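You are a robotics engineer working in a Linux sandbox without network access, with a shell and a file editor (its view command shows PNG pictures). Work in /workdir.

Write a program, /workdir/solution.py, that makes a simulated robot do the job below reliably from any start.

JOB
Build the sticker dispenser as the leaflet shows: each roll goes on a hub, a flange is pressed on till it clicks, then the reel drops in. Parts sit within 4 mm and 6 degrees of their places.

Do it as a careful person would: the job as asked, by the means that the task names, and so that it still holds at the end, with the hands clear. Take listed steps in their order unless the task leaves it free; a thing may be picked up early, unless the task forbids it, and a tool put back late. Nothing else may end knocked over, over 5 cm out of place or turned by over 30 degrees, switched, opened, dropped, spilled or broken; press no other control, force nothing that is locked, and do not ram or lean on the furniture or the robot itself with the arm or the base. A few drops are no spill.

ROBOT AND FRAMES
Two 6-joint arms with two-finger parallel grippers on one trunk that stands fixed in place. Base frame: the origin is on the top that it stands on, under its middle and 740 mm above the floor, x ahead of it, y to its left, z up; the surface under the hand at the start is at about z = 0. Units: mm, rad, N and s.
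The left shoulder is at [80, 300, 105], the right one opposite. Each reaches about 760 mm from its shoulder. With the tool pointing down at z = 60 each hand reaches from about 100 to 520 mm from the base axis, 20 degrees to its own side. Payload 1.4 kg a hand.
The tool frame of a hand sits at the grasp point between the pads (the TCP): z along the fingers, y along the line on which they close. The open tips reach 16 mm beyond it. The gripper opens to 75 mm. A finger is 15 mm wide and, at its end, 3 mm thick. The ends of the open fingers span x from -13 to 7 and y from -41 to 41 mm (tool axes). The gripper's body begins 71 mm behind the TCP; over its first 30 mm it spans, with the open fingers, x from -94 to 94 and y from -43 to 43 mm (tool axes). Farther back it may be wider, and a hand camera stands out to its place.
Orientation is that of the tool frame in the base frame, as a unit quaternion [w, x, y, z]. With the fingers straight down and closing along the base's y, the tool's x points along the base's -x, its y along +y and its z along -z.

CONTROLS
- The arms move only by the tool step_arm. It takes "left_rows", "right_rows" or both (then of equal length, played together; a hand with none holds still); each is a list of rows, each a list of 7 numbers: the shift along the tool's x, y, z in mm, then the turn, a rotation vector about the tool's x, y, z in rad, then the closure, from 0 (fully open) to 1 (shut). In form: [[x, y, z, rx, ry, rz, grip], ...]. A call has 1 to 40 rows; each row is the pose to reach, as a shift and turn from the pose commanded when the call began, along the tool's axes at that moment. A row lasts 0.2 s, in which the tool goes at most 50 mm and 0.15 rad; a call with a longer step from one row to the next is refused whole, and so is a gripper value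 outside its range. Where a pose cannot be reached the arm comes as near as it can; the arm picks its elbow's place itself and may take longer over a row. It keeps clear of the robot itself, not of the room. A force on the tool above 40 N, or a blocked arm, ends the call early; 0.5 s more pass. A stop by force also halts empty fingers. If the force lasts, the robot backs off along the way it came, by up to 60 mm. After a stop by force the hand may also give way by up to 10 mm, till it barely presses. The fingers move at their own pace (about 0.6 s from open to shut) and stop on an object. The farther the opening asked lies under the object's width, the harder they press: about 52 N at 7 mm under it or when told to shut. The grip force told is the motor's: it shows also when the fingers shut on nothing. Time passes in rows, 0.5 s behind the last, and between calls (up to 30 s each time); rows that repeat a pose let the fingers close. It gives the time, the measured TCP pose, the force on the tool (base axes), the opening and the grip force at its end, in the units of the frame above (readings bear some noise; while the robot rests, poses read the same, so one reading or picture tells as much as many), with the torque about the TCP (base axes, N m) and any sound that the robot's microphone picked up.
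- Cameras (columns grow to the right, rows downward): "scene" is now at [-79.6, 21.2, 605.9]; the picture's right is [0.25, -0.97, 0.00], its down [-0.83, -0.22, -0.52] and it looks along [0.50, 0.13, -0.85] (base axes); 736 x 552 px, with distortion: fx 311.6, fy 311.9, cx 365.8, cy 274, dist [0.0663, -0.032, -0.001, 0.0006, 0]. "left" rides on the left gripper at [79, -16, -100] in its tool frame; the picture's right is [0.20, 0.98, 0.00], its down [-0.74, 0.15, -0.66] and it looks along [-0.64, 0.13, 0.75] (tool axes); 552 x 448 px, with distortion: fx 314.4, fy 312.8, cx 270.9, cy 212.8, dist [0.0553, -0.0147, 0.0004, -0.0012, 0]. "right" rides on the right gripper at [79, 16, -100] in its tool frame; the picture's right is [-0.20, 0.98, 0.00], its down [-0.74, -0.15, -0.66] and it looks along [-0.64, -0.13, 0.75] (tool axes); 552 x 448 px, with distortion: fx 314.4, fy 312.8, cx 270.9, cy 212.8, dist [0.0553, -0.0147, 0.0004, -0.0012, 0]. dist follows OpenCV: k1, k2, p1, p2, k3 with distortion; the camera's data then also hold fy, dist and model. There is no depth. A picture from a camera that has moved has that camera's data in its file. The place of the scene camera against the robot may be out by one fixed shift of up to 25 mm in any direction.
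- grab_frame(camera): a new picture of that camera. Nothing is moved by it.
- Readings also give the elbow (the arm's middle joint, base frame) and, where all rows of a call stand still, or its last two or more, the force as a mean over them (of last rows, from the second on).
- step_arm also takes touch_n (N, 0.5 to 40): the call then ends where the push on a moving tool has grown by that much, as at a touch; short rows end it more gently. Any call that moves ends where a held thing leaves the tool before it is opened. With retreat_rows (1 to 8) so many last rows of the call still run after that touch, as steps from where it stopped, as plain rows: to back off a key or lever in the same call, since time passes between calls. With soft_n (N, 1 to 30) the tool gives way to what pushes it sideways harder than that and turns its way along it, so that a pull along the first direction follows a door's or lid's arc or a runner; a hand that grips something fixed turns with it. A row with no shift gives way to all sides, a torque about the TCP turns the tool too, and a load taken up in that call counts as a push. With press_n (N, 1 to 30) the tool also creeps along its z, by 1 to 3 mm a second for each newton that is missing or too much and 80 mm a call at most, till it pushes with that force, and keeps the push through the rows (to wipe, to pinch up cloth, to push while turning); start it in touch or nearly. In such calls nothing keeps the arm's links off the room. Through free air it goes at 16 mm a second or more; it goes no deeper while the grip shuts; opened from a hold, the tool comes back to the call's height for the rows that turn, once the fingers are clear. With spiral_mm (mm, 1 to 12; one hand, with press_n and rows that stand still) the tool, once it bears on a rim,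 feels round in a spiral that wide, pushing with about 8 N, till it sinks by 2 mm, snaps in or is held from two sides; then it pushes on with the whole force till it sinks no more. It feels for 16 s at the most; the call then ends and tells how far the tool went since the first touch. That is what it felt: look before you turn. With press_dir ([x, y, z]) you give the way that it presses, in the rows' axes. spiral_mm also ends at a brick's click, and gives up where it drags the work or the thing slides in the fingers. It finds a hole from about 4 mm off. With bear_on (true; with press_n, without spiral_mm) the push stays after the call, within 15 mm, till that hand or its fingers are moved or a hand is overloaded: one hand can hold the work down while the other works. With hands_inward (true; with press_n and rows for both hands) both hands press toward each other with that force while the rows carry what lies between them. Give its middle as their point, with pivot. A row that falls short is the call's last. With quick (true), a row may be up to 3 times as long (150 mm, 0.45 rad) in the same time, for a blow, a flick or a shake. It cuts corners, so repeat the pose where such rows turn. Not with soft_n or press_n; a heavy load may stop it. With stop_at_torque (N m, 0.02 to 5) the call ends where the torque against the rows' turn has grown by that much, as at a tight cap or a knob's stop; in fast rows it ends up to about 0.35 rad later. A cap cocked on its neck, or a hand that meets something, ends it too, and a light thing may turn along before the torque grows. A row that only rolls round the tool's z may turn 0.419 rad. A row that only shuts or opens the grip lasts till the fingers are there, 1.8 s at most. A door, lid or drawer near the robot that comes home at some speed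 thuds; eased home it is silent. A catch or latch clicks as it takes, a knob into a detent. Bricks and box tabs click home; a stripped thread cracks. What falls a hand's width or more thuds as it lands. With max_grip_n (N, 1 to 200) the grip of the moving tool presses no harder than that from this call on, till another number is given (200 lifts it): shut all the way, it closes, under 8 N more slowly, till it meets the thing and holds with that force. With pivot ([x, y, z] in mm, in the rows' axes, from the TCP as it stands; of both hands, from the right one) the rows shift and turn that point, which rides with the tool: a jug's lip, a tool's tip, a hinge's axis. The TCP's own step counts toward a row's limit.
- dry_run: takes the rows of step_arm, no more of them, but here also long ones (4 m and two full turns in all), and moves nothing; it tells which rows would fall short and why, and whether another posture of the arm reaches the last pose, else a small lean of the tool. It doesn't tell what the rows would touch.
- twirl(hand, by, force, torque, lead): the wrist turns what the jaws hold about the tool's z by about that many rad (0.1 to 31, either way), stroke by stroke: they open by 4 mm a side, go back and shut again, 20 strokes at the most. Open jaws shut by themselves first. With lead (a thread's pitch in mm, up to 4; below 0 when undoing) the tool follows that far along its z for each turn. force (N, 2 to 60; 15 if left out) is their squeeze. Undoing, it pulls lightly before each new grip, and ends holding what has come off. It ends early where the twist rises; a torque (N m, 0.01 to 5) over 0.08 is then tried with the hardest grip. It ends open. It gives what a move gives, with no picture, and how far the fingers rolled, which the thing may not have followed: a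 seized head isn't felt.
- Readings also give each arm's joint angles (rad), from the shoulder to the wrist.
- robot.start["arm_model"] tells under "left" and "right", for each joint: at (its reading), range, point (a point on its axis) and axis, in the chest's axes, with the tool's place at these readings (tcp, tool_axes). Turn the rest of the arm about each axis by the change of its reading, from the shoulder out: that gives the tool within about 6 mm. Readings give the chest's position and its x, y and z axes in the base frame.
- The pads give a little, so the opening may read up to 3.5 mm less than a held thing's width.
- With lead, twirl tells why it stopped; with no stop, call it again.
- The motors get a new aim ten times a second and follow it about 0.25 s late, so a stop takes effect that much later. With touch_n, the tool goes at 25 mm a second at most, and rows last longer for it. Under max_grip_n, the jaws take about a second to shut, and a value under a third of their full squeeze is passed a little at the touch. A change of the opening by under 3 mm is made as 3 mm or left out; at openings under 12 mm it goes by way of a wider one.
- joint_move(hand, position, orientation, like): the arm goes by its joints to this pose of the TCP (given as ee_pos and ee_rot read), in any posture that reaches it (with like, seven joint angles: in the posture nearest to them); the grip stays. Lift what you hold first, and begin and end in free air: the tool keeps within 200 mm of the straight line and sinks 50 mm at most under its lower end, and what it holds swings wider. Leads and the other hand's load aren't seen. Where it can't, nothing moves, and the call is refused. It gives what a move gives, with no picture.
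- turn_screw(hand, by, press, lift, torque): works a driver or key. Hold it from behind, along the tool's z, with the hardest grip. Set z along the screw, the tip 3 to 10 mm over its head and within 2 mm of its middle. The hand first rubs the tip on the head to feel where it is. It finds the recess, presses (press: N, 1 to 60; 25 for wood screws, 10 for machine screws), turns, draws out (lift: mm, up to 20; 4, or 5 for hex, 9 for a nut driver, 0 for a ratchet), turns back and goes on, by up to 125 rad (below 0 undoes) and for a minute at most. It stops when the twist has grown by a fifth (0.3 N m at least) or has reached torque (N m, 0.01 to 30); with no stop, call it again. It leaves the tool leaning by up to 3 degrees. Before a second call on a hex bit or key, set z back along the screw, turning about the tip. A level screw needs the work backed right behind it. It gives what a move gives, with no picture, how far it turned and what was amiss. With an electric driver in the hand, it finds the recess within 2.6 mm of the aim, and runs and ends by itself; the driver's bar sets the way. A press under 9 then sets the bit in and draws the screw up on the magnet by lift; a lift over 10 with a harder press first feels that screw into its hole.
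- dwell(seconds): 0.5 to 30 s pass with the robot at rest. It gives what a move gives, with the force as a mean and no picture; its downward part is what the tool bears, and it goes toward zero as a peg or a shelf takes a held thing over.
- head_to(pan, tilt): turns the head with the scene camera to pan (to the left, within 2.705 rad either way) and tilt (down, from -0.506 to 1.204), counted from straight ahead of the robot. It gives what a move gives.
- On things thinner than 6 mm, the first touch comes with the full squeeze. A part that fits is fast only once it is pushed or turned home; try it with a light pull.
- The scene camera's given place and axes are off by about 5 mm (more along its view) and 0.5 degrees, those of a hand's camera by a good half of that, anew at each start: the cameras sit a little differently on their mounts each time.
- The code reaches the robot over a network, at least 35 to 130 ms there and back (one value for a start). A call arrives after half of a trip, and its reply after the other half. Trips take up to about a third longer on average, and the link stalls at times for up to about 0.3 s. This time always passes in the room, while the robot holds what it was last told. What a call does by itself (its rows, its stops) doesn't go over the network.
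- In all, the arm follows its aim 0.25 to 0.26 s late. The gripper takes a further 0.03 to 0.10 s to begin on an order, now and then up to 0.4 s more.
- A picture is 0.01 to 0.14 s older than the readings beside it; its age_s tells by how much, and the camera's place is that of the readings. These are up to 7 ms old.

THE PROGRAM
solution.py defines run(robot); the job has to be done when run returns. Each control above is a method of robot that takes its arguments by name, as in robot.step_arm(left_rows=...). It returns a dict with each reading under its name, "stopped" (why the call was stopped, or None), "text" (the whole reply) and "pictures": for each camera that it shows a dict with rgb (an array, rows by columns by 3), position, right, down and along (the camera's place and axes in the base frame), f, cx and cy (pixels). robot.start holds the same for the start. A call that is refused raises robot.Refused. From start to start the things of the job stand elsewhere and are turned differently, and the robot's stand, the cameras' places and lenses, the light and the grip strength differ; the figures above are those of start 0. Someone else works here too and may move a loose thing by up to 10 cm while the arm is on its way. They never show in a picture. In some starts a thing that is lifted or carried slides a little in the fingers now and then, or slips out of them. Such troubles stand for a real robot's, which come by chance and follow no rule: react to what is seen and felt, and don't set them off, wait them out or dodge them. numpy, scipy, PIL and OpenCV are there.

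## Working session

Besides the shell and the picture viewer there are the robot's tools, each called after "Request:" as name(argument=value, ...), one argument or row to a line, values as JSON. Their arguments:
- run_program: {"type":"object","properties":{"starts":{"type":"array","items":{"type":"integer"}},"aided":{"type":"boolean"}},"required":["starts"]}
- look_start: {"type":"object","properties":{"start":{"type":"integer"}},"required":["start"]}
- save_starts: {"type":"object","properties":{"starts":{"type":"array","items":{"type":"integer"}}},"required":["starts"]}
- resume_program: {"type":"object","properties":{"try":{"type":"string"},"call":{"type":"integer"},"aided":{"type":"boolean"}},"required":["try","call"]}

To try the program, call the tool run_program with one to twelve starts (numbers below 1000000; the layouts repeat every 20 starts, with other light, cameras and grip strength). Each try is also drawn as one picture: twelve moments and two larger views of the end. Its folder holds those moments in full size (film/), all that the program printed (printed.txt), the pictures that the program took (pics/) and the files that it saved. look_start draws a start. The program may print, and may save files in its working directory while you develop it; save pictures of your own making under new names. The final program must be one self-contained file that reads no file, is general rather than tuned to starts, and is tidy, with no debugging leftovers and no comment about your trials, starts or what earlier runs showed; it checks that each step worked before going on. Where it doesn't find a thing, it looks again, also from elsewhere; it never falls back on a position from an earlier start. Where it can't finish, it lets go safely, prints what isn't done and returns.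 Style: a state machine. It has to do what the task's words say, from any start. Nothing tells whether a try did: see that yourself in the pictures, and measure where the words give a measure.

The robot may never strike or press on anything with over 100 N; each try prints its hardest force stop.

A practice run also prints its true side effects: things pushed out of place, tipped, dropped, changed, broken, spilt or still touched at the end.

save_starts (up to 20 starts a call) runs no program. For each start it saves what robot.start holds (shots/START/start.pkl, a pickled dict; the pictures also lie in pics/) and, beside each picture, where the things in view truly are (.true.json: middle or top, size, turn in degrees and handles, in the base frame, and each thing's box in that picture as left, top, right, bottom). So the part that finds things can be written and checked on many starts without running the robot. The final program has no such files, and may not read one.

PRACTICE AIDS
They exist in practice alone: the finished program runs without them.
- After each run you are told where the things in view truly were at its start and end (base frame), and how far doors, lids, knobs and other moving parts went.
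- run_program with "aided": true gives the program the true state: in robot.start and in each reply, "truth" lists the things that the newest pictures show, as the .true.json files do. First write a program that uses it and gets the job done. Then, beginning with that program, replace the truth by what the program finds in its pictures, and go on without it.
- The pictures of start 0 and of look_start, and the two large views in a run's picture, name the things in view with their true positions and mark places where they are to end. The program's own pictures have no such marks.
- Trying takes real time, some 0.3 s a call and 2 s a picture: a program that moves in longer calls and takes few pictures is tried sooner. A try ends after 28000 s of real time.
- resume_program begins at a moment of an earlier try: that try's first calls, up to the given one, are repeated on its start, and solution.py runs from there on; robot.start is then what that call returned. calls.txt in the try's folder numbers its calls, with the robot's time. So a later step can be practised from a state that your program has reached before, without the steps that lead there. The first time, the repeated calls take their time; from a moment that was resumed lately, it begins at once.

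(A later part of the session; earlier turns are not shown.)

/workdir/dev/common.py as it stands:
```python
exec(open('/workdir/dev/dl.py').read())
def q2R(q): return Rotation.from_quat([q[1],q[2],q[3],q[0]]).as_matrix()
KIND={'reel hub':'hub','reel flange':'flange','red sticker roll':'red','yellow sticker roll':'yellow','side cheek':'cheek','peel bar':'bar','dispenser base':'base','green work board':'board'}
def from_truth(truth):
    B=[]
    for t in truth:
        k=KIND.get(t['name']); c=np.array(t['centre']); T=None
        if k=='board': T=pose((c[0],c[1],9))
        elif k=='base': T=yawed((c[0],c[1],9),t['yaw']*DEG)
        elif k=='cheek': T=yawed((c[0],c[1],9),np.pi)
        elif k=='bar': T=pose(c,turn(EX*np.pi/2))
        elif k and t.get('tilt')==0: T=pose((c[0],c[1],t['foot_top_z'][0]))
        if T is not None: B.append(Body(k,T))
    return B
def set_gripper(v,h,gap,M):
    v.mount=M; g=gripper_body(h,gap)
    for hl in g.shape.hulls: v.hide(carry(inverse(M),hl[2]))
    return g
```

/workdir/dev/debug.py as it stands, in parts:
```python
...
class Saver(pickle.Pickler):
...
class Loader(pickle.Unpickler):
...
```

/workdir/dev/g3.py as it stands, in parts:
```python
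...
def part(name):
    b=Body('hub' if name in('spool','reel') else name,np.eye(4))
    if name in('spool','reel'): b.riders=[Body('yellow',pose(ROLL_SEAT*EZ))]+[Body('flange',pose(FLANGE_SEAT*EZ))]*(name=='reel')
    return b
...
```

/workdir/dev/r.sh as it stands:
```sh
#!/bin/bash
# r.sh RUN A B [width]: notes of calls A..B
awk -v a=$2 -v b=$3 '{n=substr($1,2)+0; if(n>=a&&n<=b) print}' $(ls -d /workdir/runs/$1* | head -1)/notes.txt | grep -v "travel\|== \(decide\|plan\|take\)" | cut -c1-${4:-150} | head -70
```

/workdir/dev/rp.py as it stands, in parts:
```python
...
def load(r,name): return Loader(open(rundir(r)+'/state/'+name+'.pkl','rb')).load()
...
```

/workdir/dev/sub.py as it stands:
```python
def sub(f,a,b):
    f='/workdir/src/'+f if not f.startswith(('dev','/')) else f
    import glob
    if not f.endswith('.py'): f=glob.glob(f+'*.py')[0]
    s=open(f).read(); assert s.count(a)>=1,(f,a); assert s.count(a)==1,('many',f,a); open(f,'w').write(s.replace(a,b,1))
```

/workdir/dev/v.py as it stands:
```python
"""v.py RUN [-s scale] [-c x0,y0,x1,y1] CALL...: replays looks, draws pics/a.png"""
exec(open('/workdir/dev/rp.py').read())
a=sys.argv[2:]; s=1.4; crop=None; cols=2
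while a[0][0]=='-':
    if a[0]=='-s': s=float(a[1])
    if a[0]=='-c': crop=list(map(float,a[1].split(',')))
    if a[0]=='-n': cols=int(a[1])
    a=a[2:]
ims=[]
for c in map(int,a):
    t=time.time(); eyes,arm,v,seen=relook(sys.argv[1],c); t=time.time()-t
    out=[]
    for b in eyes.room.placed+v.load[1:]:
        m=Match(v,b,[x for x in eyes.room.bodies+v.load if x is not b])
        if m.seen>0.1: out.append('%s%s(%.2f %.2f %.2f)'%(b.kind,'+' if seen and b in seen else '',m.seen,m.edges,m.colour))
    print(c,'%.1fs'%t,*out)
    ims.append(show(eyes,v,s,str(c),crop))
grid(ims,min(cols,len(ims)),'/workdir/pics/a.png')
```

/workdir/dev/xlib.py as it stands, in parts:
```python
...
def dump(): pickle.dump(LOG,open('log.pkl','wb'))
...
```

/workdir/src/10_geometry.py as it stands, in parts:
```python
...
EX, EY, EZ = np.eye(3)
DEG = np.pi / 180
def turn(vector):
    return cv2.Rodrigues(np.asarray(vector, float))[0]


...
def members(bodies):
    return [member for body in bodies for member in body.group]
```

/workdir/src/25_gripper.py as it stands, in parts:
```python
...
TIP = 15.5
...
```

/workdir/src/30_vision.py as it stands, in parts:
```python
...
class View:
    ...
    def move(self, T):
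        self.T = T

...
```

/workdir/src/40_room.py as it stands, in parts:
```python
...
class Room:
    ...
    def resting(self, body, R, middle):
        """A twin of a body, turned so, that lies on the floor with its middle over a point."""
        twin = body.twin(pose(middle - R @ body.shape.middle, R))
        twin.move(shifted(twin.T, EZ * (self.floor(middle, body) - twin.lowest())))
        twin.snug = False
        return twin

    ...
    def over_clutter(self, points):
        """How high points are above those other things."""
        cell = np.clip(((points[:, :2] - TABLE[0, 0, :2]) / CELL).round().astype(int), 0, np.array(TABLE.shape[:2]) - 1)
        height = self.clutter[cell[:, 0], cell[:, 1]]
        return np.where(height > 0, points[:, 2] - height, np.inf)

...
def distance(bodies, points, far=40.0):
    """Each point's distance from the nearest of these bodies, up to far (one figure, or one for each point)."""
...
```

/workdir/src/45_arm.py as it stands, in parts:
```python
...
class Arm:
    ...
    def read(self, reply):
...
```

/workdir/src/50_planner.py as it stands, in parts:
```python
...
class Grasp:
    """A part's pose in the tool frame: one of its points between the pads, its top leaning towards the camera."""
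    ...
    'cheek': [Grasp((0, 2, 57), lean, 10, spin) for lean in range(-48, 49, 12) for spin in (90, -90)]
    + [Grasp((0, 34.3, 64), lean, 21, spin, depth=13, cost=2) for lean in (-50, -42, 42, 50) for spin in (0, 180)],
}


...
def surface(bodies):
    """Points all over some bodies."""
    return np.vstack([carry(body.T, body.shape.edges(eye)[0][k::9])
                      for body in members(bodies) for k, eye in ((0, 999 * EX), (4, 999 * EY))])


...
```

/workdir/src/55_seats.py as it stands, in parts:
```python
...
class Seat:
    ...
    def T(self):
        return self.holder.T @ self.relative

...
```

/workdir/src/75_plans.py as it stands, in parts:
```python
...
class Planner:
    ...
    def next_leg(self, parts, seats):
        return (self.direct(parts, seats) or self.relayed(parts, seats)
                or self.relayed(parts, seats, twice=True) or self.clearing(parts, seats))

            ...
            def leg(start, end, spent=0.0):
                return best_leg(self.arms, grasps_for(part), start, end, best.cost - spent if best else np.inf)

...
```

```bash
cd /workdir; cat src/80_job.py; cat dev/c1.py; cat dev/rp.py; ls runs/034_start48/state | head -40
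```

```text
# ---------------------------------------------------------------- the job

class Job:
    """The state machine. Each state does one thing and returns the name of the next.

    survey -> decide -> plan -> take -> bring -> insert (-> press) -> release -> verify -> decide ... -> check -> finish.
    decide picks the leaflet's first step that is not done. Trouble in any state leads to recover.
    """

    PATIENCE = 80

    def __init__(self, robot):
        self.robot, self.room = robot, Room()
        self.arms = [Arm(robot, name) for name in SIDE]
        self.eyes = Eyes(robot, self.room, self.arms)
        self.hands = Hands(self.room, self.eyes, self.arms)
        self.planner = Planner(self.room, self.hands, self.arms)
        self.state, self.step, self.effort = 'survey', 'the base', Counter()
        self.parts, self.seats, self.current, self.workplace = [], [], None, (None, None)
        self.doubtful, self.checked = [], False

    def run(self):
        while self.state != 'done':
            checkpoint(self)  #D
            self.effort[self.step] += 1
            overdue = self.effort[self.step] - self.PATIENCE
            if overdue > 0 and not any(arm.load for arm in self.arms):
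                self.state = 'finish'
            elif overdue > 20:
                self.state = 'lower'
            try:
                self.state = getattr(self, self.state)()
            except (Trouble, self.robot.Refused) as trouble:
                print('Trouble with %s: %s.' % (self.step, trouble))
                note('TROUBLE', trouble)  #D
                self.effort[self.step] += 3
                self.state = 'done' if self.state == 'finish' and overdue > 0 or overdue > 40 else 'recover'
        print('Not done: %s and the steps after it.' % self.step if self.step else 'The dispenser is built.')

    @property
    def base(self):
        return next(iter(self.room.parts('base')), None)

    def fitted(self, kind):
        return [body for body in members(self.room.parts('base')) if body.kind == kind]

    # -------- looking

    def survey(self):
        """Raises and parks the arms, finds the parts and lets each hand learn its errors."""
        self.eyes.overview(self.robot.start['pictures']['scene'])
        for arm in self.arms:
            arm.drive([arm.q - SHOULDER * 0.33], 20)
        for arm in self.arms:
            self.hands.park(arm)
        self.eyes.overview()
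        self.look_around(lambda: not self.room.board)
        if not self.room.board:
            return 'finish'
        for arm, block in zip(self.arms, block_seats(self.room.board)[::-1]):
            for point in (block.T[:3, 3], self.base.T[:3, 3] if self.base else self.room.board.centre):
                self.hands.look_at(point + 20 * EZ, [arm])
        return 'search' if self.room.missing else 'decide'

    def look_around(self, needed):
        """Turns the head both ways for as long as is needed, and back."""
        pan, tilt = self.robot.start['head pan, tilt']
        for aside in (0.55, -0.55, 0) if needed() else ():
            if needed() or not aside:
                self.robot.head_to(pan=pan + aside, tilt=tilt)
                self.eyes.overview()

    def search(self):
        """Looks for missing parts: with the head turned both ways, then with the hands all round.

        A hub that is nowhere to be seen with its roll on has lost it.
        """
        for arm in self.arms:
            self.hands.park(arm)
        self.look_around(lambda: self.room.missing)
        spots = [(body.centre, self.arms) for body in self.room.missing if body.cov is not None]
        spots += [(foot_of(arm.side) * [1, 1, 0] + turn(EZ * arm.side * heading * DEG) @ (reach, 0, 20), [arm])
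                  for reach, headings in ((210, (80, 35)), (380, (60, 25, -10, -45)), (210, (-15, -70)))
                  for arm in self.arms for heading in headings]
        for point, arms in spots:
            if self.room.missing:
                self.hands.look_at(point, arms)
        for hub in [body for body in self.room.missing if body.riders]:
            while hub.riders:
                self.room.shed(hub)
        return 'decide'

    # -------- deciding

    def adopt(self):
        """Counts the parts that a hand's camera has seen on their seats as fitted; a flange has to click instead."""
        for part in list(self.room.placed):
            for seat in seats_for(self.room, part):
                if part.inspected and part.kind != 'flange' and seat.holds(part):
                    self.room.attach(part, seat.holder)
                    break

    def decide(self):
        """Sets the parts and the seats of the first step that is not done."""
        self.adopt()
        self.eyes.overview()
        base, room = self.base, self.room
        if not base:
            return self.aim_at('the base', [], [])
        if len(self.fitted('cheek')) < 2:
            free = [seat for seat in cheek_seats(base) if not any(seat.holds(cheek, 15, 30) for cheek in base.riders)]
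            return self.aim_at('cheek %d' % (3 - len(free)), room.parts('cheek'), free)
        for colour in ('yellow', 'red'):
            if not self.fitted(colour):
                return self.decide_reel(colour)
        if not self.fitted('bar'):
            return self.aim_at('the bar', room.parts('bar'), [bar_seat(base), bar_seat(base).let_go_higher(8)])
        return 'check'

    def decide_reel(self, colour):
        room, blocks = self.room, block_seats(self.room.board)
        hub = next((hub for hub in room.parts('hub') if hub.riders and hub.riders[0].kind == colour), None)
        if hub and len(hub.riders) == 2:
            return self.aim_at('the %s reel' % colour, [hub], [reel_seat(self.base, colour)])
        if not hub:
            if self.workplace[0] not in room.placed or self.workplace[0].riders:
                self.workplace = self.planner.workplace(self.base, colour)
            hub, blocks = self.workplace[0], [self.workplace[1]]
        if not hub or not any(block.holds(hub) for block in blocks):
            return self.aim_at('the hub for the %s roll' % colour, [hub] * bool(hub), blocks)
        if not hub.riders:
            return self.aim_at('the %s roll' % colour, room.parts(colour), [roll_seat(hub)])
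        return self.aim_at('the flange on the %s roll' % colour, room.parts('flange'), [flange_seat(hub)])

    def aim_at(self, step, parts, seats):
        self.step, self.parts, self.seats = step, parts, seats
        if not parts:
            self.effort[step] += 30
        return 'plan' if parts else 'search'

    def plan(self):
        """Finds the next leg. Its part and its seat are looked at closely before it is begun."""
        self.current = self.planner.next_leg(self.parts, self.seats)
        involved = [self.current.part] if self.current else self.parts
        involved += [seat.holder for seat in self.seats if seat.holder is not self.room.board]
        unsure = [body for body in involved if not body.inspected]
        if unsure:
            self.hands.inspect(unsure[0], self.arms if not self.current or unsure[0] is not self.current.part
                               or unsure[0] in self.hands.in_vain else [self.current.arm])
            return 'decide'
        if not self.current:
            self.workplace = (None, None)
            for body in self.room.placed:
                body.inspected = False
            self.effort[self.step] += 10
            raise Trouble('no way is found')
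        p = self.current  #D
        note('PLAN', self.step, '|', p.part.kind, p.part.centre, p.arm.name, 'lean', p.leg.grasp.lean, 'cost', p.cost, 'to', p.seat.T[:3, 3], p.seat.holder.kind)  #D
        return 'take'

    # -------- doing

    def take(self):
        plan = self.current
        rise = self.hands.source(plan.part).rise
        if not self.hands.approach(plan.leg, plan.part):
            return 'decide'
        self.hands.grip(plan.arm, plan.part)
        self.hands.lift(plan.arm, rise)
        return 'bring'

    def bring(self):
        """Carries the load to its seat or, if that cannot be done as things are now, to a rest."""
        plan, holder = self.current, self.current.seat.holder
        if not self.room.is_sure_of(holder):
            self.eyes.overview()
            if holder in self.room.placed:
                self.hands.inspect(holder, [plan.arm])
        stance = self.hands.stance(plan.arm, plan.seat)
        if not self.room.is_sure_of(holder) or stance.T is None:
            return 'set_aside'
        return 'insert' if self.hands.bring(plan.arm, plan.seat, stance) else 'bring'

    def set_aside(self):
        """Makes a free place the goal of the load: one on which it stays put or, failing that, any."""
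        plan = self.current
        for attitude in (None, DOWN @ plan.part.T[:3, :3]):
            stances = [(self.hands.stance(plan.arm, rest).cost, rest) for rest in rests(self.room, plan.part, attitude)]
            cost, rest = min(stances, key=lambda entry: entry[0], default=(np.inf, None))
            if cost < np.inf:
                plan.seat = rest
                return 'bring'
        return 'lower'

    def lower(self):
        """The last resort with a load: however it is held, it is set down over a free place or where it is."""
        arm = self.current.arm
        if self.current.troubles < 8:
            self.hands.move_over_free_place(arm)
        arm.lower_load()
        self.hands.let_go(arm)
        return 'decide'

    def insert(self):
        plan = self.current
        if not self.hands.insert(plan.arm, plan.seat):
            plan.arm.mishaps[plan.leg.grasp] += 2
            return 'set_aside'
        in_the_air = self.hands.height(plan.arm, plan.seat) > 1.5
        return 'press' if (plan.seat.depth or in_the_air) and not plan.seat.fall else 'release'

    def press(self):
        self.hands.press(self.current.arm, self.current.seat)
        return 'release'

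    def release(self):
        """Lets go of the load. A flange that has clicked is from then on one with its hub."""
        plan, holder = self.current, self.current.seat.holder
        self.hands.let_go(plan.arm)
        plan.part.move(plan.seat.nearest(plan.part, plan.part.T))
        if holder is not self.room.board:
            holder.cov = holder.cov + holder.leeway(0.7, 0.4)
        if plan.seat.catch and plan.arm.clicked:
            self.room.attach(plan.part, holder)
        self.eyes.look(plan.arm)
        if plan.seat.depth and not plan.seat.holds(plan.part):
            plan.part.inspected = False
        self.doubtful = [plan.part]
        return 'verify'

    def verify(self):
        """Looks at parts till it is clear whether they are on their seats."""
        for part in self.doubtful:
            for arms in ([self.current.arm] if self.current else self.arms, self.arms):
                if part in self.room.placed and not part.inspected:
                    self.hands.inspect(part, arms)
            note('left', part.kind, part.inspected, part.snug, *[np.array(s.offset(part)) for s in seats_for(self.room, part)], truth(self.room, part))  #D
        return 'decide'

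    def recover(self):
        """Gets the hands clear after trouble, forgets a load that has gone, and looks afresh."""
        reply, plan = self.robot.dwell(seconds=3), self.current
        for arm in self.arms:
            arm.read(reply)
        if plan:
            plan.troubles += 1
            plan.arm.mishaps[plan.leg.grasp] += 0.7
        if plan and plan.arm.load:
            arm = plan.arm
            if 'pop' in arm.heard and len(arm.load.riders) == 2:
                self.room.shed(arm.load)
            if arm.gap < 1.2:
                self.room.missing.append(arm.forget_load())
            elif plan.troubles > 5 or abs(arm.gap - arm.grasp.width) > 6:
                return 'lower'
            else:
                self.hands.back_off(arm)
                return 'bring' if plan.troubles < 3 else 'set_aside'
        for arm in self.arms:
            self.hands.get_clear(arm)
            self.hands.park(arm)
        self.eyes.overview()
        return 'search' if self.room.missing else 'decide'

    # -------- ending

    def check(self):
        """Doubts the reels and the bar once more, so that each has to be seen on its seat again."""
        if self.checked:
            self.step = None
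            return 'finish'
        self.checked, self.doubtful = True, [part for part in self.base.riders if part.kind != 'cheek']
        for part in self.doubtful:
            self.room.detach(part, self.base)
        return 'verify'

    def finish(self):
        """Takes the hands away."""
        for arm in self.arms:
            self.hands.get_clear(arm)
            self.hands.park(arm)
        return 'done'


def run(robot):
    Job(robot).run()
"""coverage map: cheapest stance for a part on the table"""
import sys
exec(open('/workdir/dev/rp.py').read())
job=load('032_start52','job_decide0310'); room=job.room
kind=sys.argv[1]
exec(sys.argv[2] if len(sys.argv)>2 else '')
part=Body(kind,np.eye(4)); room.placed=[part]; room.leaflet=None; room.clutter*=0
xs=np.arange(-20,621,40); ys=np.arange(-700,21,40)
print('    ',*['%4d'%y for y in ys])
for x in xs[::-1]:
    row=[]
    for y in ys:
        part.move(room.resting(part,np.eye(3),np.array([x,y,0.])).T)
        st=job.hands.source(part)
        c=min(st.stance(a,g).cost+g.cost for a in job.arms for g in grasps_for(part))
        row.append('%4.0f'%c if c<99 else '   .')
    print('%4d'%x,*row)
print(job.arms[1].error[6:9],job.arms[0].error[6:9])
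"""offline replay helpers"""
exec(open('/workdir/dev/common.py').read())
RESUME=None
_src=open('/workdir/dev/debug.py').read()
exec(_src[:_src.index('def checkpoint')])
def note(*a): print(*[round(float(x),2) if isinstance(x,(float,np.floating)) else x for x in a])
def checkpoint(j): pass
def rundir(r): return r if '/' in str(r) else sorted(glob.glob('/workdir/runs/%s*'%r))[0]
def picfiles(r):
    fs=sorted((f for f in glob.glob(rundir(r)+'/pics/*.png') if not os.path.basename(f).startswith('000')),key=lambda f:int(os.path.basename(f).split('_')[0]))
    return fs[-sum(x[0]=='grab_frame' for x in replies(r)):]
class Off:
    Refused=RuntimeError
    def __init__(s): s.pic=None
    def grab_frame(s,camera): return {'pictures':{camera:s.pic}}
DBG['robot']=Off()
def load(r,name): return Loader(open(rundir(r)+'/state/'+name+'.pkl','rb')).load()
def replies(r):
    f=open(rundir(r)+'/replies.pkl','rb'); out=[]
    try:
        while 1: out.append(pickle.load(f))
    except EOFError: return out
VIEWS=[]
_init=View.__init__
def _spy(self,p): _init(self,p); VIEWS[:]=[self]
View.__init__=_spy
def relook(r,call,run=True):
    name=('look%04d' if os.path.exists(rundir(r)+'/state/look%04d.pkl'%call) else 'over%04d')%call
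    eyes,arm,k=load(r,name); DBG['robot'].pic=loadpic(picfiles(r)[k-1])
    if not run: return eyes,arm
    seen=eyes.look(arm) if arm else eyes.overview()
    return eyes,arm,VIEWS[0],seen
def show(eyes,view,s=1.5,txt=None,crop=None):
    b=[x for x in eyes.room.bodies if x.kind!='leaflet']+view.load
    im=draw(view,Outline(view,b),s=s,extra=None)
    if crop: h,w=im.shape[:2]; im=im[int(crop[1]*h):int(crop[3]*h),int(crop[0]*w):int(crop[2]*w)].copy()
    if txt: cv2.putText(im,txt,(5,18),0,0.55,(0,255,255),2)
    return im
job_bring0027.pkl
job_decide0016.pkl
job_decide0041.pkl
job_decide0060.pkl
job_decide0063.pkl
job_decide0067.pkl
job_decide0070.pkl
job_decide0074.pkl
job_decide0078.pkl
job_decide0081.pkl
job_decide0085.pkl
job_decide0089.pkl
job_decide0092.pkl
job_decide0096.pkl
job_insert0031.pkl
job_plan0017.pkl
job_plan0042.pkl
job_plan0061.pkl
job_plan0064.pkl
job_plan0068.pkl
job_plan0071.pkl
job_plan0075.pkl
job_plan0079.pkl
job_plan0082.pkl
job_plan0086.pkl
job_plan0090.pkl
job_plan0093.pkl
job_plan0097.pkl
job_press0036.pkl
job_recover0054.pkl
job_recover0064.pkl
job_recover0075.pkl
job_recover0086.pkl
job_recover0097.pkl
job_release0038.pkl
job_survey0000.pkl
job_take0017.pkl
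job_take0042.pkl
job_verify0041.pkl
look0009.pkl
```

```bash
cd /workdir; dev/r.sh 034_start48 40 70 170 | head -50; ls runs/034_start48; ls runs/034_start48/pics | head -50
```

```text
[41 80s]   look 14 l [ 0.7  0.7 -0.1] [ 0.2 -0.1  0. ] brhc
[41 80s] == verify (63/146)
[41 80s] left cheek True True [0.4 0.3] [174.4   0.3] true [-87.    0.   45.5] err [ 0.4 -0.1 -0.1]
[42 80s]   overview 15
[42 80s] PLAN cheek 2 | cheek [ 447.  -177.9   48.5] right lean -42 cost 9.78 to [381.3 -65.1  15.1] base
[45 92s]   look 16 r [ 1.   1.5 -1.4] [0.4 0.1 0.3] ch
[45 92s] take miss 36.0 [-0.9 -2.8  2.6] [-0.5 -0.1 -0.3]
[47 93s]   look 17 r [ 0.5 -0.2  0.5] [ 0.2 -0.1  0.1] ch
[47 93s] take miss 22 [-1.3  1.6  0.6] [-0.  -0.1  0.1]
[52 98s] at grasp [-0.3  0.9 -0.8]
[53 100s] gap 20.5 21 51.3
[54 104s] REPLY step_arm stopped in row 16 (right hand): the held thing left the tool; the commanded pose is now the measured one stopped in row 16 (right hand): the held
[54 104s] TROUBLE the cheek has slipped in the fingers
[54 104s] == recover (82/171)
[60 115s]   overview 18 NEW cheek[ 492. -189.   13.] MOVED hub[ 430. -154.   42.]
[61 115s]   overview 19
[63 125s]   look 20 r [ 0.7 -3.1 -0.1] [0.5 0.1 0. ] bch cheek*[-5.2  3.2  9. ] hub*[-1.1  1.8  1.9]
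[64 125s]   overview 21
[64 125s] TROUBLE no way is found
[64 125s] == recover (95/202)
[67 136s]   overview 22
[68 136s]   overview 23
[70 142s]   look 24 r [-0.  -0.4  0.2] [0.4 0.1 0.1] ch cheek*[-0.6 -0.5  0.9]
calls.txt
film
film.png
notes.txt
pics
printed.txt
replies.pkl
solution.py
state
000_left.json
000_left.png
000_right.json
000_right.png
000_scene.json
000_scene.png
009_scene.json
009_scene.png
011_left.json
011_left.png
014_left.json
014_left.png
018_right.json
018_right.png
021_right.json
021_right.png
022_scene.json
022_scene.png
027_left.json
027_left.png
029_left.json
029_left.png
035_left.json
035_left.png
038_left.json
038_left.png
040_left.json
040_left.png
042_left.json
042_left.png
045_left.json
045_left.png
052_left.json
052_left.png
053_scene.json
053_scene.png
058_right.json
058_right.png
060_right.json
060_right.png
076_scene.json
076_scene.png
077_scene.json
077_scene.png
079_right.json
079_right.png
080_scene.json
080_scene.png
084_scene.json
084_scene.png
```

```bash
cd /workdir; cat src/40_room.py | sed -n 1,300p
```

```text
# ---------------------------------------------------------------- the room

CELL = 9.0
TABLE = np.stack(np.meshgrid(np.arange(-20, 620, CELL), np.arange(-850, 851, CELL), [0], indexing='ij'), 3)[:, :, 0]
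INVENTORY = ('base', 'cheek', 'cheek', 'bar', 'yellow', 'red', 'hub', 'hub', 'flange', 'flange')
COLOURS = {'base': BLUE, 'cheek': WHITE, 'bar': STEEL, 'yellow': YELLOW, 'red': RED, 'hub': BLACK, 'flange': WHITE}
# The tilts (degrees) in which a part comes to rest, and in how many headings each is tried.
ATTITUDES = {'base': [(0, 36)], 'cheek': [(0, 24), (90, 24), (-90, 24)], 'bar': [(90, 48)],
             'yellow': [(0, 1), (90, 16)], 'red': [(0, 1), (90, 16)], 'flange': [(0, 1), (15, 4), (180, 1), (155, 6)],
             'hub': [(0, 1), (38, 12), (75, 16), (105, 16)]}

# How far parts shift in their holders, along their own axes.
PLAY = {'cheek': (0.7, 1.2, 0.2), 'hub': (0.5, 0.5, 0.6), 'bar': (0.4, 0.4, 4)}


class Room:
    """What is known of the work place. Loose parts are either placed, missing or in a hand."""

    def __init__(self):
        self.board, self.leaflet = None, None
        self.strange, self.clutter = np.zeros(TABLE.shape[:2], np.uint8), np.zeros(TABLE.shape[:2])
        self.placed, self.missing = [], [Body(kind, np.eye(4)) for kind in INVENTORY]
        posts = [Shape().drum(50, 0, 160, BLACK).box((-38, 38), (-103, 103), (0, 8), BLACK).done()] * 2
        self.posts = [Body('arm', pose(foot_of(side) * [1, 1, 0]), shape=post) for side, post in zip((1, -1), posts)]
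        self.posts.append(Body('mast', pose(), shape=Shape().drum(48, 0, 50, ANY).drum(25, 50, 600, ANY).done()))

    @property
    def bodies(self):
        return [body for body in [self.board, *self.placed, self.leaflet] if body]

    def parts(self, kind):
        return [body for body in self.placed if body.kind == kind]

    def is_sure_of(self, body):
        """Whether a hand's camera has seen a thing where the model has it."""
        return body is self.board or body.inspected and body in self.placed

    def floor(self, points, part=None):
        """The height of the table, the board or the base's plate under points, for a part to lie on."""
        def over(body, half):
            return (abs(carry(inverse(body.T), points)[..., :2]) < half).all(-1)
        plates = [] if part is None or part.kind == 'base' else self.parts('base')
        return BOARD_TOP * over(self.board, BOARD_HALF) + sum(PLATE * over(base, (110, 60)) for base in plates)

    def lose(self, body):
        self.placed.remove(body)
        self.missing.append(body)

    def attach(self, part, holder):
        self.placed.remove(part)
        holder.riders.append(part)

    def detach(self, part, holder):
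        holder.riders.remove(part)
        self.placed.append(part)
        part.inspected, part.cov = False, spread(1.5, 1.5)

    def shed(self, hub):
        """Counts the outermost part on a hub as missing."""
        part = hub.riders.pop()
        part.held = part.inspected = False
        self.missing.append(part)

    def centre_up(self, hub):
        """Sets a hub in its block, and the parts on a hub, back to the middle of their small play."""
        for block in block_seats(self.board):
            if hub.snug and block.holds(hub, 2.5, 2):
                hub.move(block.nearest(hub, hub.T))
                hub.cov = spread((0.4, 0.4, 0.1), 0.2)
        loose = 0 if hub.snug else 1
        for rider, z, axial in zip(hub.riders, (ROLL_SEAT + loose, FLANGE_SEAT), (0.1 + 0.7 * loose, 0.2)):
            rider.T, rider.cov = hub.T @ pose(z * EZ), spread((0.3, 0.3, axial), 0.2, hub.T[:3, :3])

    def put(self, body, match):
        if body in self.missing:
            self.missing.remove(body)
            self.placed.append(body)
            body.inspected = False
        body.move(match.T)
        body.cov, body.level, body.snug = match.cov, match.body.level, match.body.snug

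    def find_board(self, view):
        """Finds the board as the green rectangle of its size, and sets the scene camera by it."""
        x, y = np.meshgrid(np.arange(-100, 800, 5.0), np.arange(-900, 900, 5.0), indexing='ij')
        pixels = view.project(np.stack([x, y, x * 0 + BOARD_TOP], 2))
        green = np.float32((view.sample(view.colour_maps[GREEN], pixels) - 0.4) * view.shows(pixels))
        u, v = np.meshgrid(*[np.arange(-390, 391, 5.0)] * 2, indexing='ij')
        best = []
        for yaw in np.arange(-40, 41, 2) * DEG:
            local = np.stack([u, v], 2) @ turn(EZ * yaw)[:2, :2]
            score = cv2.filter2D(green, -1, np.float32((abs(local) < BOARD_HALF).all(2)), borderType=cv2.BORDER_CONSTANT)
            best.append((score.max(), x.flat[score.argmax()], y.flat[score.argmax()], yaw))
        _, x, y, yaw = max(best)
        board = Body('board', yawed((x, y, BOARD_TOP), yaw), spread((8, 8, 0.01), (0.01, 0.01, 1.5)))
        view.cov = spread((4, 4, 7), 0.5)
        board.move(candidates(view, board, [board], count=1)[0])
        outline, _ = refine(view, [board], {board: board.T, view: view.T}, reach=(8, 5, 3))
        if len(outline) > 60 and outline.support().mean() > 0.35:
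            self.board, board.cov = board, None
            self.find_leaflet(view)

    def find_leaflet(self, view):
        """Looks for the leaflet behind the board."""
        sheet = Body('leaflet', self.board.T @ pose((170, 0, -BOARD_TOP)), spread((12, 70, 1), (0.2, 1, 3)))
        match = fit(view, sheet, [self.board], reach=(8, 5, 3))
        if match.good:
            self.leaflet = match.body
            self.leaflet.cov = None

    def usual_places(self, body):
        """The holders on the board that are meant for a part, and its seats on other parts.

        The bar may also lie in its notches with either collar up on a cheek.
        """
        places = {'cheek': [yawed((*xy, 0), yaw) for xy in STANDS for yaw in (0, np.pi)],
                  'bar': [pose(BAR_REST, turn(EX * np.pi / 2))],
                  'hub': [seat.relative for seat in block_seats(self.board)]}.get(body.kind, [])
        seats = [seat.T for seat in seats_for(self, body)]
        if body.kind == 'bar':
            seats += [T @ pose((-5.5, 0, 7 * s), turn(EY * s * 3.6 * DEG)) for T in seats for s in (-1, 1)]
        return [self.board.T @ T for T in places] + seats

    def resting(self, body, R, middle):
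        """A twin of a body, turned so, that lies on the floor with its middle over a point."""
        twin = body.twin(pose(middle - R @ body.shape.middle, R))
        twin.move(shifted(twin.T, EZ * (self.floor(middle, body) - twin.lowest())))
        twin.snug = False
        return twin

    def search(self, view, body, near=None, reach=150):
        """Looks for a part, all over the table or near a point. Returns the best good match, or None."""
        others = [other for other in self.bodies if other is not body] + view.load
        matches = []
        for seed in self.seeds(view, body, others, near, reach):
            matches.append(self.recognise(view, body, others, seed))
        matches = [match for match in matches if match.distinct and self.is_free(match.body, body)]
        return max(matches, key=lambda match: match.score, default=None)

    def is_free(self, twin, body):
        """Whether a part could be there: not inside another, under the floor or floating over it."""
        others = [other for other in members(self.bodies) if other not in body.group]
        threaded = [seat.holder for seat in seats_for(self, body) if seat.holder.kind == 'hub' and seat.holds(twin, 25, 8)]
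        inner = carry(twin.T, (twin.shape.points + twin.shape.middle) / 2)
        deep = np.mean(distance([other for other in others if other not in threaded], inner) < -2)
        return deep < 0.15 and -9 < twin.lowest() < 9 + 85 * (distance(others, carry(twin.T, twin.shape.points)).min() < 8)

    def unexplained(self, view, pixels, others):
        """For each colour the evidence at these pixels that known things do not account for."""
        flat = pixels.reshape(-1, 2)
        due = view.cast(view.rays(flat), members(others))[1]
        new = np.where(due == ANY, 1, 1 - view.colour_fit(flat, due)).reshape(pixels.shape[:-1])
        return np.array([view.sample(layer, pixels) * new for layer in view.colour_maps])

    def seeds(self, view, body, others, near, reach):
        """Places where much of a part's colour is seen."""
        points = TABLE + (self.floor(TABLE, body) + min(body.shape.middle[2] * 0.7, 25) + 2)[..., None] * EZ
        pixels = view.project(points)
        steep = unit(view.centre - points)[..., 2] > 0.35
        allowed = view.shows(pixels) & steep & (carry(inverse(view.T), points)[..., 2] > 60)
        if near is not None:
            allowed &= np.linalg.norm((TABLE - near)[..., :2], axis=2) < reach
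        if self.leaflet:
            local = carry(inverse(self.leaflet.T), points)
            allowed &= (local[..., 0] < 0) | (abs(local[..., 1]) > 215)
        kinds = [member.kind for member in body.group]
        colour = COLOURS[next((kind for kind in kinds if kind in ('base', 'yellow', 'red')), body.kind)]
        evidence = np.zeros(allowed.shape, np.float32)
        if allowed.any():
            evidence[allowed] = self.unexplained(view, pixels[allowed][:, None], others)[colour, :, 0]
        size = 5 if body.kind in ('base', 'bar') else 1.8
        evidence = cv2.GaussianBlur(evidence, (0, 0), size) - 0.7 * cv2.GaussianBlur(evidence, (0, 0), 3 * size)
        seeds = []
        while len(seeds) < 5 and evidence.max() > (0.03 if body.kind == 'bar' else 0.1):
            seeds.append(points.reshape(-1, 3)[evidence.argmax()])
            evidence[np.linalg.norm(points - seeds[-1], axis=2) < 22 * size] = 0
        return seeds

    def recognise(self, view, body, others, seed):
        """The best match for a part near a point, from its silhouettes in all the ways it can lie."""
        scale = view.focal[0] / np.linalg.norm(seed - view.centre)
        step = 1.25 * body.shape.radius * scale / 18
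        more = 4 + int(35 * scale / step)
        line = np.arange(-18 - more, 19 + more) * step
        pixels = view.project(seed) + np.stack(np.meshgrid(line, line), 2)
        evidence = np.float32((self.unexplained(view, pixels, others) - 0.35) * view.shows(pixels))
        rays = view.rays(pixels[more:-more, more:-more].reshape(-1, 2))
        ranked = []
        for rank, (tilt, count) in enumerate(ATTITUDES[body.kind]):
            tried = []
            for heading in np.arange(count) * 2 * np.pi / count:
                twin = self.resting(body, turn(EZ * heading) @ turn(EY * tilt * DEG), seed)
                twin.move(shifted(twin.T, view.on_level(view.project(seed), twin.centre[2]) - twin.centre))
                colours = view.cast(rays, twin.group)[1].reshape(37, 37)
                score = sum((cv2.matchTemplate(evidence[c], np.float32(colours == c), cv2.TM_CCORR)
                             for c in np.unique(colours) if c != ANY), np.zeros((2 * more + 1,) * 2))
                row, column = np.unravel_index(score.argmax(), score.shape)
                middle = view.on_level(pixels[row + 18, column + 18], twin.centre[2])
                tried.append((score.max(), rank, self.resting(body, twin.T[:3, :3], middle)))
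            ranked += sorted(tried, key=lambda entry: -entry[0])[:4 if body.kind in ('base', 'cheek') else 2]
        best, matches = max(entry[0] for entry in ranked), []
        for score, rank, twin in ranked:
            if score >= best - 0.4 * abs(best):
                twin.level = body.kind == 'base'
                twin.cov = twin.leeway(6, 6) if twin.level else spread((6, 6, 3), 10)
                matches.append(self.levelled(view, fit(view, twin, others, [twin.T], reach=(7, 4, 3)), others))
                matches[-1].score -= (rank > 0) * 0.25 / scale * (body.kind != 'cheek')
        return max(matches, key=lambda match: match.score)

    def levelled(self, view, match, others):
        """The match of a part that stands flat on the floor, if that is about as good as the given one."""
        body = match.body
        if body.kind == 'bar':
            return self.laid_down(view, body.twin(), others)
        if angle(body.axis, EZ) > 14 * DEG or body.lowest() > self.floor(body.centre, body) + 8:
            return match
        twin = self.resting(body, swing(body.axis, EZ) @ body.T[:3, :3], body.centre)
        twin.level, twin.cov = True, spread((3, 3, 0.3), (0.2, 0.2, 3))
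        level = fit(view, twin, others, [twin.T], reach=(4, 3))
        return level if level.score > match.score - 0.08 * abs(match.score) else match

    def laid_down(self, view, bar, others):
        """The match of the bar as it rests on what is under it, since its shine leaves its distance in doubt."""
        along, slopes = np.linspace(-97.5, 97.5, 27), np.linspace(-0.6, 0.6, 241)
        for _ in range(3):
            line = carry(bar.T, np.outer(along, EZ))
            heights = np.arange(0, max(line[:, 2].max(), 0) + 12, 0.5)
            columns = (line[:, None] * [1, 1, 0] + np.outer(heights, EZ)).reshape(-1, 3)
            solid = distance([body for body in members(others) if not body.held], columns, 1) < 0.3
            ground = (solid.reshape(len(along), -1) * heights).max(1) + np.where(abs(along) > 95, 8, 6)
            middles = (ground - np.outer(slopes, along)).max(1)
            levels = middles.min() + slopes[middles.argmin()] * along[[0, -1]]
            rays = line[[0, -1]] - view.centre
            a, b = view.centre + rays * ((levels - view.centre[2]) / np.minimum(rays[:, 2], -20))[:, None]
            bar.move(pose((a + b) / 2, swing(bar.axis, unit(b - a)) @ bar.T[:3, :3]))
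        bar.level, bar.cov = True, spread((3, 3, 0.3), (0.2, 0.2, 2))
        return fit(view, bar, others, [bar.T], reach=(4, 3))

    def in_holder(self, view, body, near=None):
        """The match of a part in one of its holders, anywhere or near a point, or None."""
        others = [other for other in self.bodies if other is not body] + view.load
        matches = []
        for twin in [body.twin(T) for T in self.usual_places(body)]:
            if (near is None or np.linalg.norm(twin.centre - near) < 40) and view.inside(view.project(twin.centre), -60) \
                    and self.is_free(twin, body):
                twin.level = twin.snug = True
                twin.cov = spread(PLAY.get(body.kind, (0.8, 0.8, 0.3)), 0.3, twin.T[:3, :3])
                matches.append(fit(view, twin, others, reach=(3,)))
        return max([match for match in matches if match.good and match.seen > 0.5 and match.colour > 0.65],
                   key=lambda match: match.score, default=None)

    def note_clutter(self, view):
        """Marks where other things lie on the table, with a height that grows with their size."""
        pixels = view.project(TABLE)
        evidence = self.unexplained(view, pixels, self.bodies)
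        strange = (evidence[[YELLOW, RED, BLUE, STEEL]].sum(0) > 0.5) & (self.floor(TABLE) == 0)
        shown = view.shows(pixels)
        self.strange[shown] = strange[shown]
        blobs = cv2.morphologyEx(self.strange, cv2.MORPH_OPEN, np.ones((4, 4), np.uint8))
        depth = cv2.distanceTransform(blobs, cv2.DIST_L2, 3) * CELL
        self.clutter = cv2.dilate(np.minimum(30 * blobs + 1.5 * depth, 115), np.ones((3, 3), np.uint8))

    def over_clutter(self, points):
        """How high points are above those other things."""
        cell = np.clip(((points[:, :2] - TABLE[0, 0, :2]) / CELL).round().astype(int), 0, np.array(TABLE.shape[:2]) - 1)
        height = self.clutter[cell[:, 0], cell[:, 1]]
        return np.where(height > 0, points[:, 2] - height, np.inf)

    def take_stock(self, view):
        """Looks for every part that is missing."""
        failed = set()
        for body in sorted(self.missing, key=lambda body: INVENTORY.index(body.kind)):
            if body.kind not in failed:
                match = self.in_holder(view, body) or self.search(view, body)
                if match:
                    self.put(body, match)
                else:
                    failed.add(body.kind)


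def distance(bodies, points, far=40.0):
    """Each point's distance from the nearest of these bodies, up to far (one figure, or one for each point)."""
    least = np.array(np.broadcast_to(far, len(points)), float)
    for body in bodies:
        local = carry(inverse(body.T), points)
        near = np.flatnonzero(np.maximum(body.shape.lo - local, local - body.shape.hi).max(1) < least)
        if len(near):
            least[near] = np.minimum(least[near], body.shape.distance(local[near]))
    return least


def hide_robot(view, arms):
    """Takes arms (side, joint angles) and the scene camera's mast out of account in a view."""
    ball = np.array([p for p in product((-1, 0, 1), repeat=3) if any(p)], float)
    ball, into = unit(ball) * 1.08, inverse(view.T)
    for side, q in arms:
        chain, radii = arm_balls(side, q)
        for k in range(len(chain) - 1):
            view.hide(carry(into, np.vstack([chain[k] + ball * radii[k], chain[k + 1] + ball * radii[k + 1]])), 1)
        view.hide(carry(into, foot_of(side) * [1, 1, 0] + list(product((-42, 42), (-108, 108), (0, 8)))), 1)
    view.hide(carry(into, np.vstack([ball * 55 + (0, 0, 10), ball * 26 + (-90, 0, 420)])), 1)
```

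```bash
cd /workdir; python3 dev/v.py 034_start48 -s 1.2 -n 2 45 47 63 70
```

```text
45 0.3s cheek+(0.74 0.64 0.93) hub+(0.28 0.63 0.67)
47 0.2s cheek+(0.74 0.62 0.94) hub+(0.22 0.62 0.63)
63 1.5s base+(0.24 0.68 0.93) red(0.18 0.70 0.70) cheek+(0.97 0.82 0.94) hub+(0.73 0.64 0.86)
70 1.4s base(0.30 0.68 0.93) red(0.40 0.74 0.66) cheek+(0.96 0.80 0.94) hub+(0.86 0.65 0.90) bar(0.13 0.20 0.96)
```

View /workdir/pics/a.png

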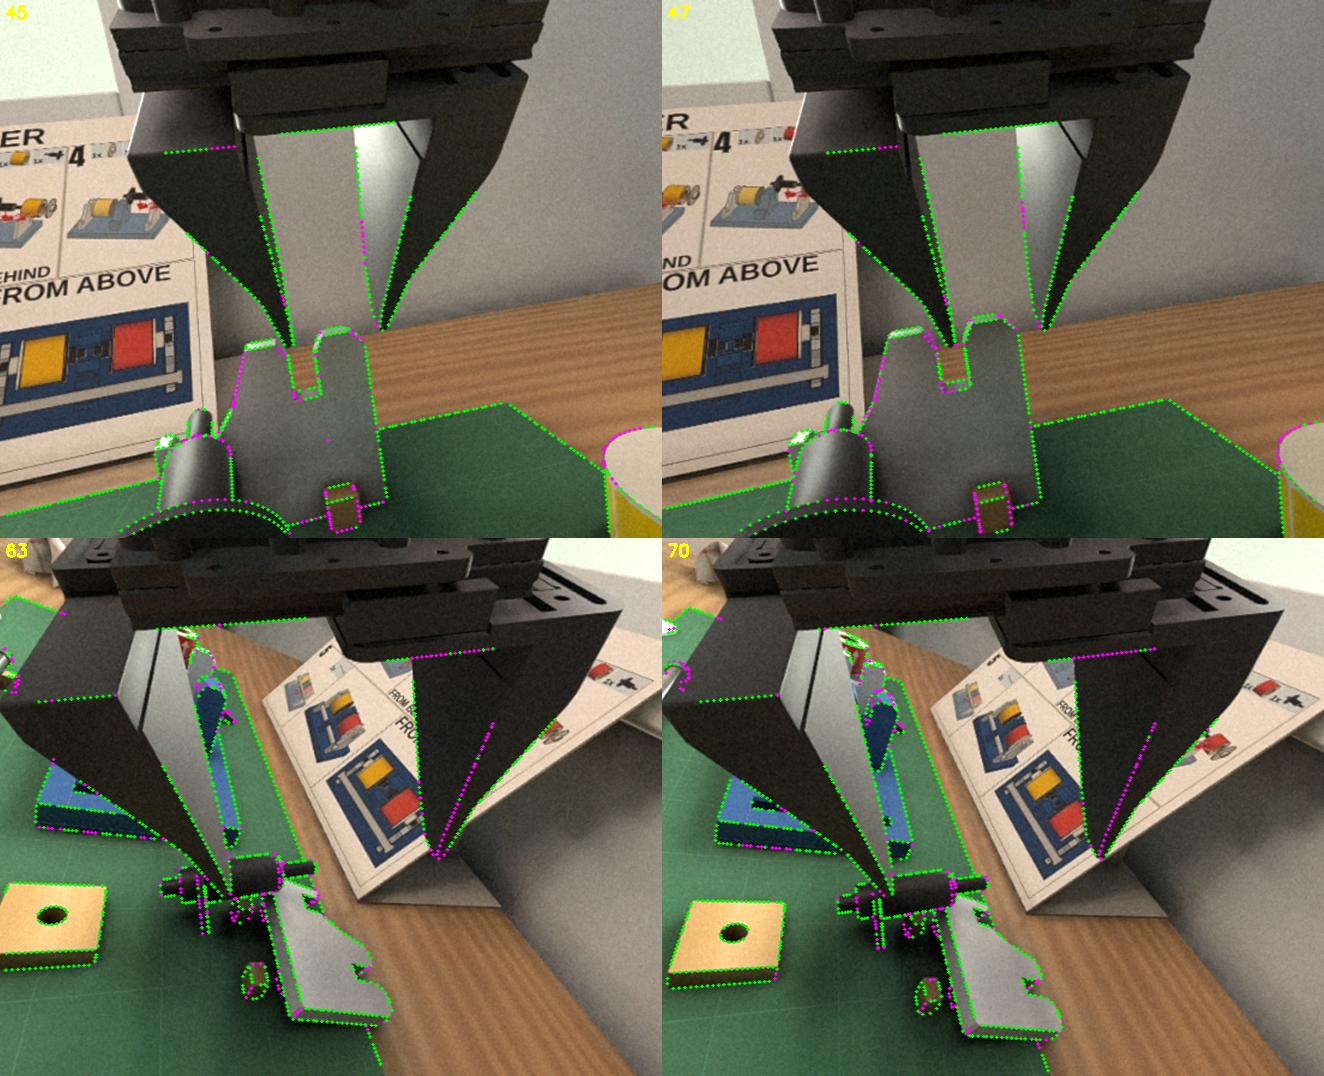

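```bash
cd /workdir; cat dev/sub.py; cat dev/c2.py; cat dev/common.py | head -20; cat dev/build.py
```

```text
def sub(f,a,b):
    f='/workdir/src/'+f if not f.startswith(('dev','/')) else f
    import glob
    if not f.endswith('.py'): f=glob.glob(f+'*.py')[0]
    s=open(f).read(); assert s.count(a)>=1,(f,a); assert s.count(a)==1,('many',f,a); open(f,'w').write(s.replace(a,b,1))
"""moved parts: is a way found?"""
import sys,time
exec(open('/workdir/dev/rp.py').read())
def note(*a): pass
rng=np.random.default_rng(int(sys.argv[1])); N=int(sys.argv[2])
states=[]
for r in sorted(glob.glob('/workdir/runs/032*')):
    seen=set()
    for f in sorted(glob.glob(r+'/state/job_take*.pkl')):
        j=Loader(open(f,'rb')).load()
        if j.step not in seen and j.current.part.kind in('hub','yellow','red','flange') and not j.current.part.riders and not j.current.part.snug:
            seen.add(j.step); states.append(f)
print(len(states)); bad=0
for n in range(N):
    f=states[rng.integers(len(states))]; job=Loader(open(f,'rb')).load(); room=job.room; part=job.current.part
    for _ in range(50):
        a=rng.uniform(0,7); c=part.centre+rng.uniform(55,100)*np.array([np.cos(a),np.sin(a),0])
        R=turn(EZ*rng.uniform(0,7))@turn(EY*rng.choice([110.5,110.5,38.2])*DEG) if part.kind=='hub' else np.eye(3)
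        twin=room.resting(part,R,c); pts=surface([twin])
        others=[b for b in members(room.bodies)+room.posts if b is not part]
        edge=abs(abs(carry(inverse(room.board.T),c)[:2])-BOARD_HALF)
        if distance(others,pts[pts[:,2]>twin.lowest()+2],10).min()>0.9+0*3 and distance([o for o in others if o is not room.board],pts,10).min()>6 and room.over_clutter(pts).min()>0 and 20<c[0]<560: break
    else: continue
    part.move(twin.T); t=time.time()
    if part.kind=='hub' and job.step.startswith('the hub'):
        job.workplace=job.planner.workplace(job.base,job.step.split()[-2]); job.parts,job.seats=[job.workplace[0]],[job.workplace[1]]
    plan=job.planner.next_leg(job.parts,job.seats)
    if not plan or time.time()-t>12:
        bad+=not plan; print('FAIL' if not plan else 'slow',f[14:],job.step,part.kind,c.round(),'%.0fs'%(time.time()-t),flush=True)
        if not plan: Saver(open('/tmp/bad_%s_%d.pkl'%(sys.argv[1],n),'wb')).dump(job); print('  saved',n)
print('bad',bad,'of',N)
exec(open('/workdir/dev/dl.py').read())
def q2R(q): return Rotation.from_quat([q[1],q[2],q[3],q[0]]).as_matrix()
KIND={'reel hub':'hub','reel flange':'flange','red sticker roll':'red','yellow sticker roll':'yellow','side cheek':'cheek','peel bar':'bar','dispenser base':'base','green work board':'board'}
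def from_truth(truth):
    B=[]
    for t in truth:
        k=KIND.get(t['name']); c=np.array(t['centre']); T=None
        if k=='board': T=pose((c[0],c[1],9))
        elif k=='base': T=yawed((c[0],c[1],9),t['yaw']*DEG)
        elif k=='cheek': T=yawed((c[0],c[1],9),np.pi)
        elif k=='bar': T=pose(c,turn(EX*np.pi/2))
        elif k and t.get('tilt')==0: T=pose((c[0],c[1],t['foot_top_z'][0]))
        if T is not None: B.append(Body(k,T))
    return B
def set_gripper(v,h,gap,M):
    v.mount=M; g=gripper_body(h,gap)
    for hl in g.shape.hulls: v.hide(carry(inverse(M),hl[2]))
    return g
"""build.py [final | RESUME.pkl]: concatenates src/ into solution.py"""
import glob,sys,re,os
final=sys.argv[1:]==['final']
parts=[open(f).read().rstrip('\n') for f in sorted(glob.glob('/workdir/src/[0-9]*.py'))]
s=parts[0]+'\n\n'+'\n\n\n'.join(parts[1:])+'\n'
if final: s=''.join(l for l in s.splitlines(True) if not l.rstrip().endswith('#D'))
else: s+='RESUME = %r\n'%(os.path.abspath(sys.argv[1]) if sys.argv[1:] else None)+open('/workdir/dev/debug.py').read()
open('/workdir/solution.py','w').write(s); compile(s,'solution.py','exec'); print(len(s.splitlines()),'lines')
```

```bash
cd /workdir; python3 - <<'E'
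exec(open('/workdir/dev/sub.py').read())
sub('50',"""    + [Grasp((0, 34.3, 64), lean, 21, spin, depth=13, cost=2) for lean in (-50, -42, 42, 50) for spin in (0, 180)],
""","""    + [Grasp((0, 34.3, 64), lean, 21, spin, depth=13, cost=2) for lean in (-50, -42, 42, 50) for spin in (0, 180)]
    + [Grasp((0, 34.3, 62), lean, 21, spin, depth=TIP, cost=4) for lean in (-74, -62, 52, 62, 74) for spin in (0, 180)],
""")
E
cat > dev/c3.py <<'E'
"""fallen parts: is a way found?  c3.py SEED N KIND"""
import sys,time
exec(open('/workdir/dev/rp.py').read())
def note(*a): pass
rng=np.random.default_rng(int(sys.argv[1])); N=int(sys.argv[2]); want=sys.argv[3]
states=[]
for r in sorted(glob.glob('/workdir/runs/032*')):
    seen=set()
    for f in sorted(glob.glob(r+'/state/job_take*.pkl')):
        j=Loader(open(f,'rb')).load(); p=j.current.part
        k='reel' if len(p.riders)==2 else 'roll' if p.kind in('yellow','red') else p.kind
        if j.step not in seen and k==want: seen.add(j.step); states.append(f)
print(len(states)); bad=0
TILTS={'cheek':[90,-90],'roll':[90],'reel':[90],'flange':[180,155,0],'bar':[90],'hub':[110.5,38.2]}
for n in range(N):
    f=states[rng.integers(len(states))]; job=Loader(open(f,'rb')).load(); room=job.room; part=job.current.part
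    for _ in range(80):
        u=rng.uniform(); c=part.centre*u+(1-u)*job.seats[0].T[:3,3]+rng.normal(size=3)*40; c[2]=0
        tilt=rng.choice(TILTS[want]); R=turn(EZ*rng.uniform(0,7))@turn(EY*tilt*DEG)
        twin=room.resting(part,R,c); pts=surface([twin])
        others=[b for b in members(room.bodies)+room.posts if b not in part.group]
        if distance(others,pts+EZ*1.5,10).min()>0.9 and room.over_clutter(pts).min()>0 and 20<c[0]<560: break
    else: continue
    part.move(twin.T); part.snug=False; t=time.time()
    plan=job.planner.next_leg(job.parts if want!='cheek' else [part],job.seats)
    bad+=not plan
    print('ok  ' if plan else 'FAIL',n,f[18:26],job.step,c.round(),tilt,'%.0fs'%(time.time()-t),plan and (plan.part.kind,plan.leg.grasp.lean,plan.seat.holder.kind,round(plan.cost)),flush=True)
    if not plan: Saver(open('/tmp/bad_%s_%d.pkl'%(sys.argv[1],n),'wb')).dump(job)
print('bad',bad,'of',N)
E
python3 dev/build.py; (timeout 550 python3 dev/c3.py 1 24 cheek > /tmp/c3a.txt 2>&1 &) ; python3 - <<'E'
exec(open('/workdir/dev/rp.py').read())
import time
job=load('034_start48','job_plan0064'); t=time.time()
p=job.planner.next_leg(job.parts,job.seats); print(p and (p.part.kind,p.leg.grasp.lean,p.seat.holder.kind,p.cost),time.time()-t)
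E
sleep 200; cat /tmp/c3a.txt
```

```text
2610 lines
None 0.3003082275390625
24
ok   0 start45/ cheek 2 [ 346. -246.    0.] 90 0s ('cheek', 52, 'board', 22)
FAIL 1 start53/ cheek 2 [436.  17.   0.] 90 1s None
ok   2 start44/ cheek 1 [451.  33.   0.] -90 0s ('cheek', 52, 'board', 23)
ok   3 start45/ cheek 1 [432. 117.   0.] -90 1s ('cheek', 62, 'board', 26)
ok   4 start53/ cheek 1 [ 331. -159.    0.] 90 0s ('cheek', 42, 'board', 16)
ok   5 start39/ cheek 2 [458.  48.   0.] 90 0s ('cheek', 62, 'board', 21)
FAIL 6 start43/ cheek 1 [456. 156.   0.] 90 1s None
FAIL 7 start54/ cheek 1 [378. 234.   0.] -90 1s None
ok   8 start42/ cheek 1 [ 383. -322.    0.] -90 0s ('cheek', 62, 'board', 20)
ok   9 start41/ cheek 1 [424.   3.   0.] -90 0s ('cheek', -62, 'base', 19)
FAIL 10 start54/ cheek 2 [330.  47.   0.] -90 1s None
FAIL 11 start41/ cheek 2 [374. 222.   0.] 90 0s None
ok   12 start52/ cheek 1 [273.  33.   0.] -90 0s ('cheek', 52, 'board', 23)
FAIL 13 start52/ cheek 1 [328.  -2.   0.] -90 0s None
ok   14 start43/ cheek 1 [475. 127.   0.] 90 0s ('cheek', 42, 'board', 17)
ok   15 start58/ cheek 2 [390. -74.   0.] 90 0s ('cheek', 62, 'board', 21)
ok   16 start39/ cheek 1 [349. 178.   0.] 90 0s ('cheek', 62, 'board', 20)
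FAIL 17 start39/ cheek 2 [447. -27.   0.] -90 0s None
FAIL 18 start45/ cheek 1 [437. 134.   0.] -90 1s None
ok   19 start42/ cheek 1 [ 380. -279.    0.] 90 2s ('hub', 72, 'board', 8)
ok   20 start52/ cheek 2 [322. 204.   0.] 90 1s ('hub', -24, 'board', 6)
ok   21 start43/ cheek 1 [409. 102.   0.] 90 0s ('cheek', 62, 'board', 27)
FAIL 22 start58/ cheek 1 [431. 187.   0.] 90 0s None
FAIL 23 start43/ cheek 2 [450. 151.   0.] -90 0s None
bad 10 of 24
```

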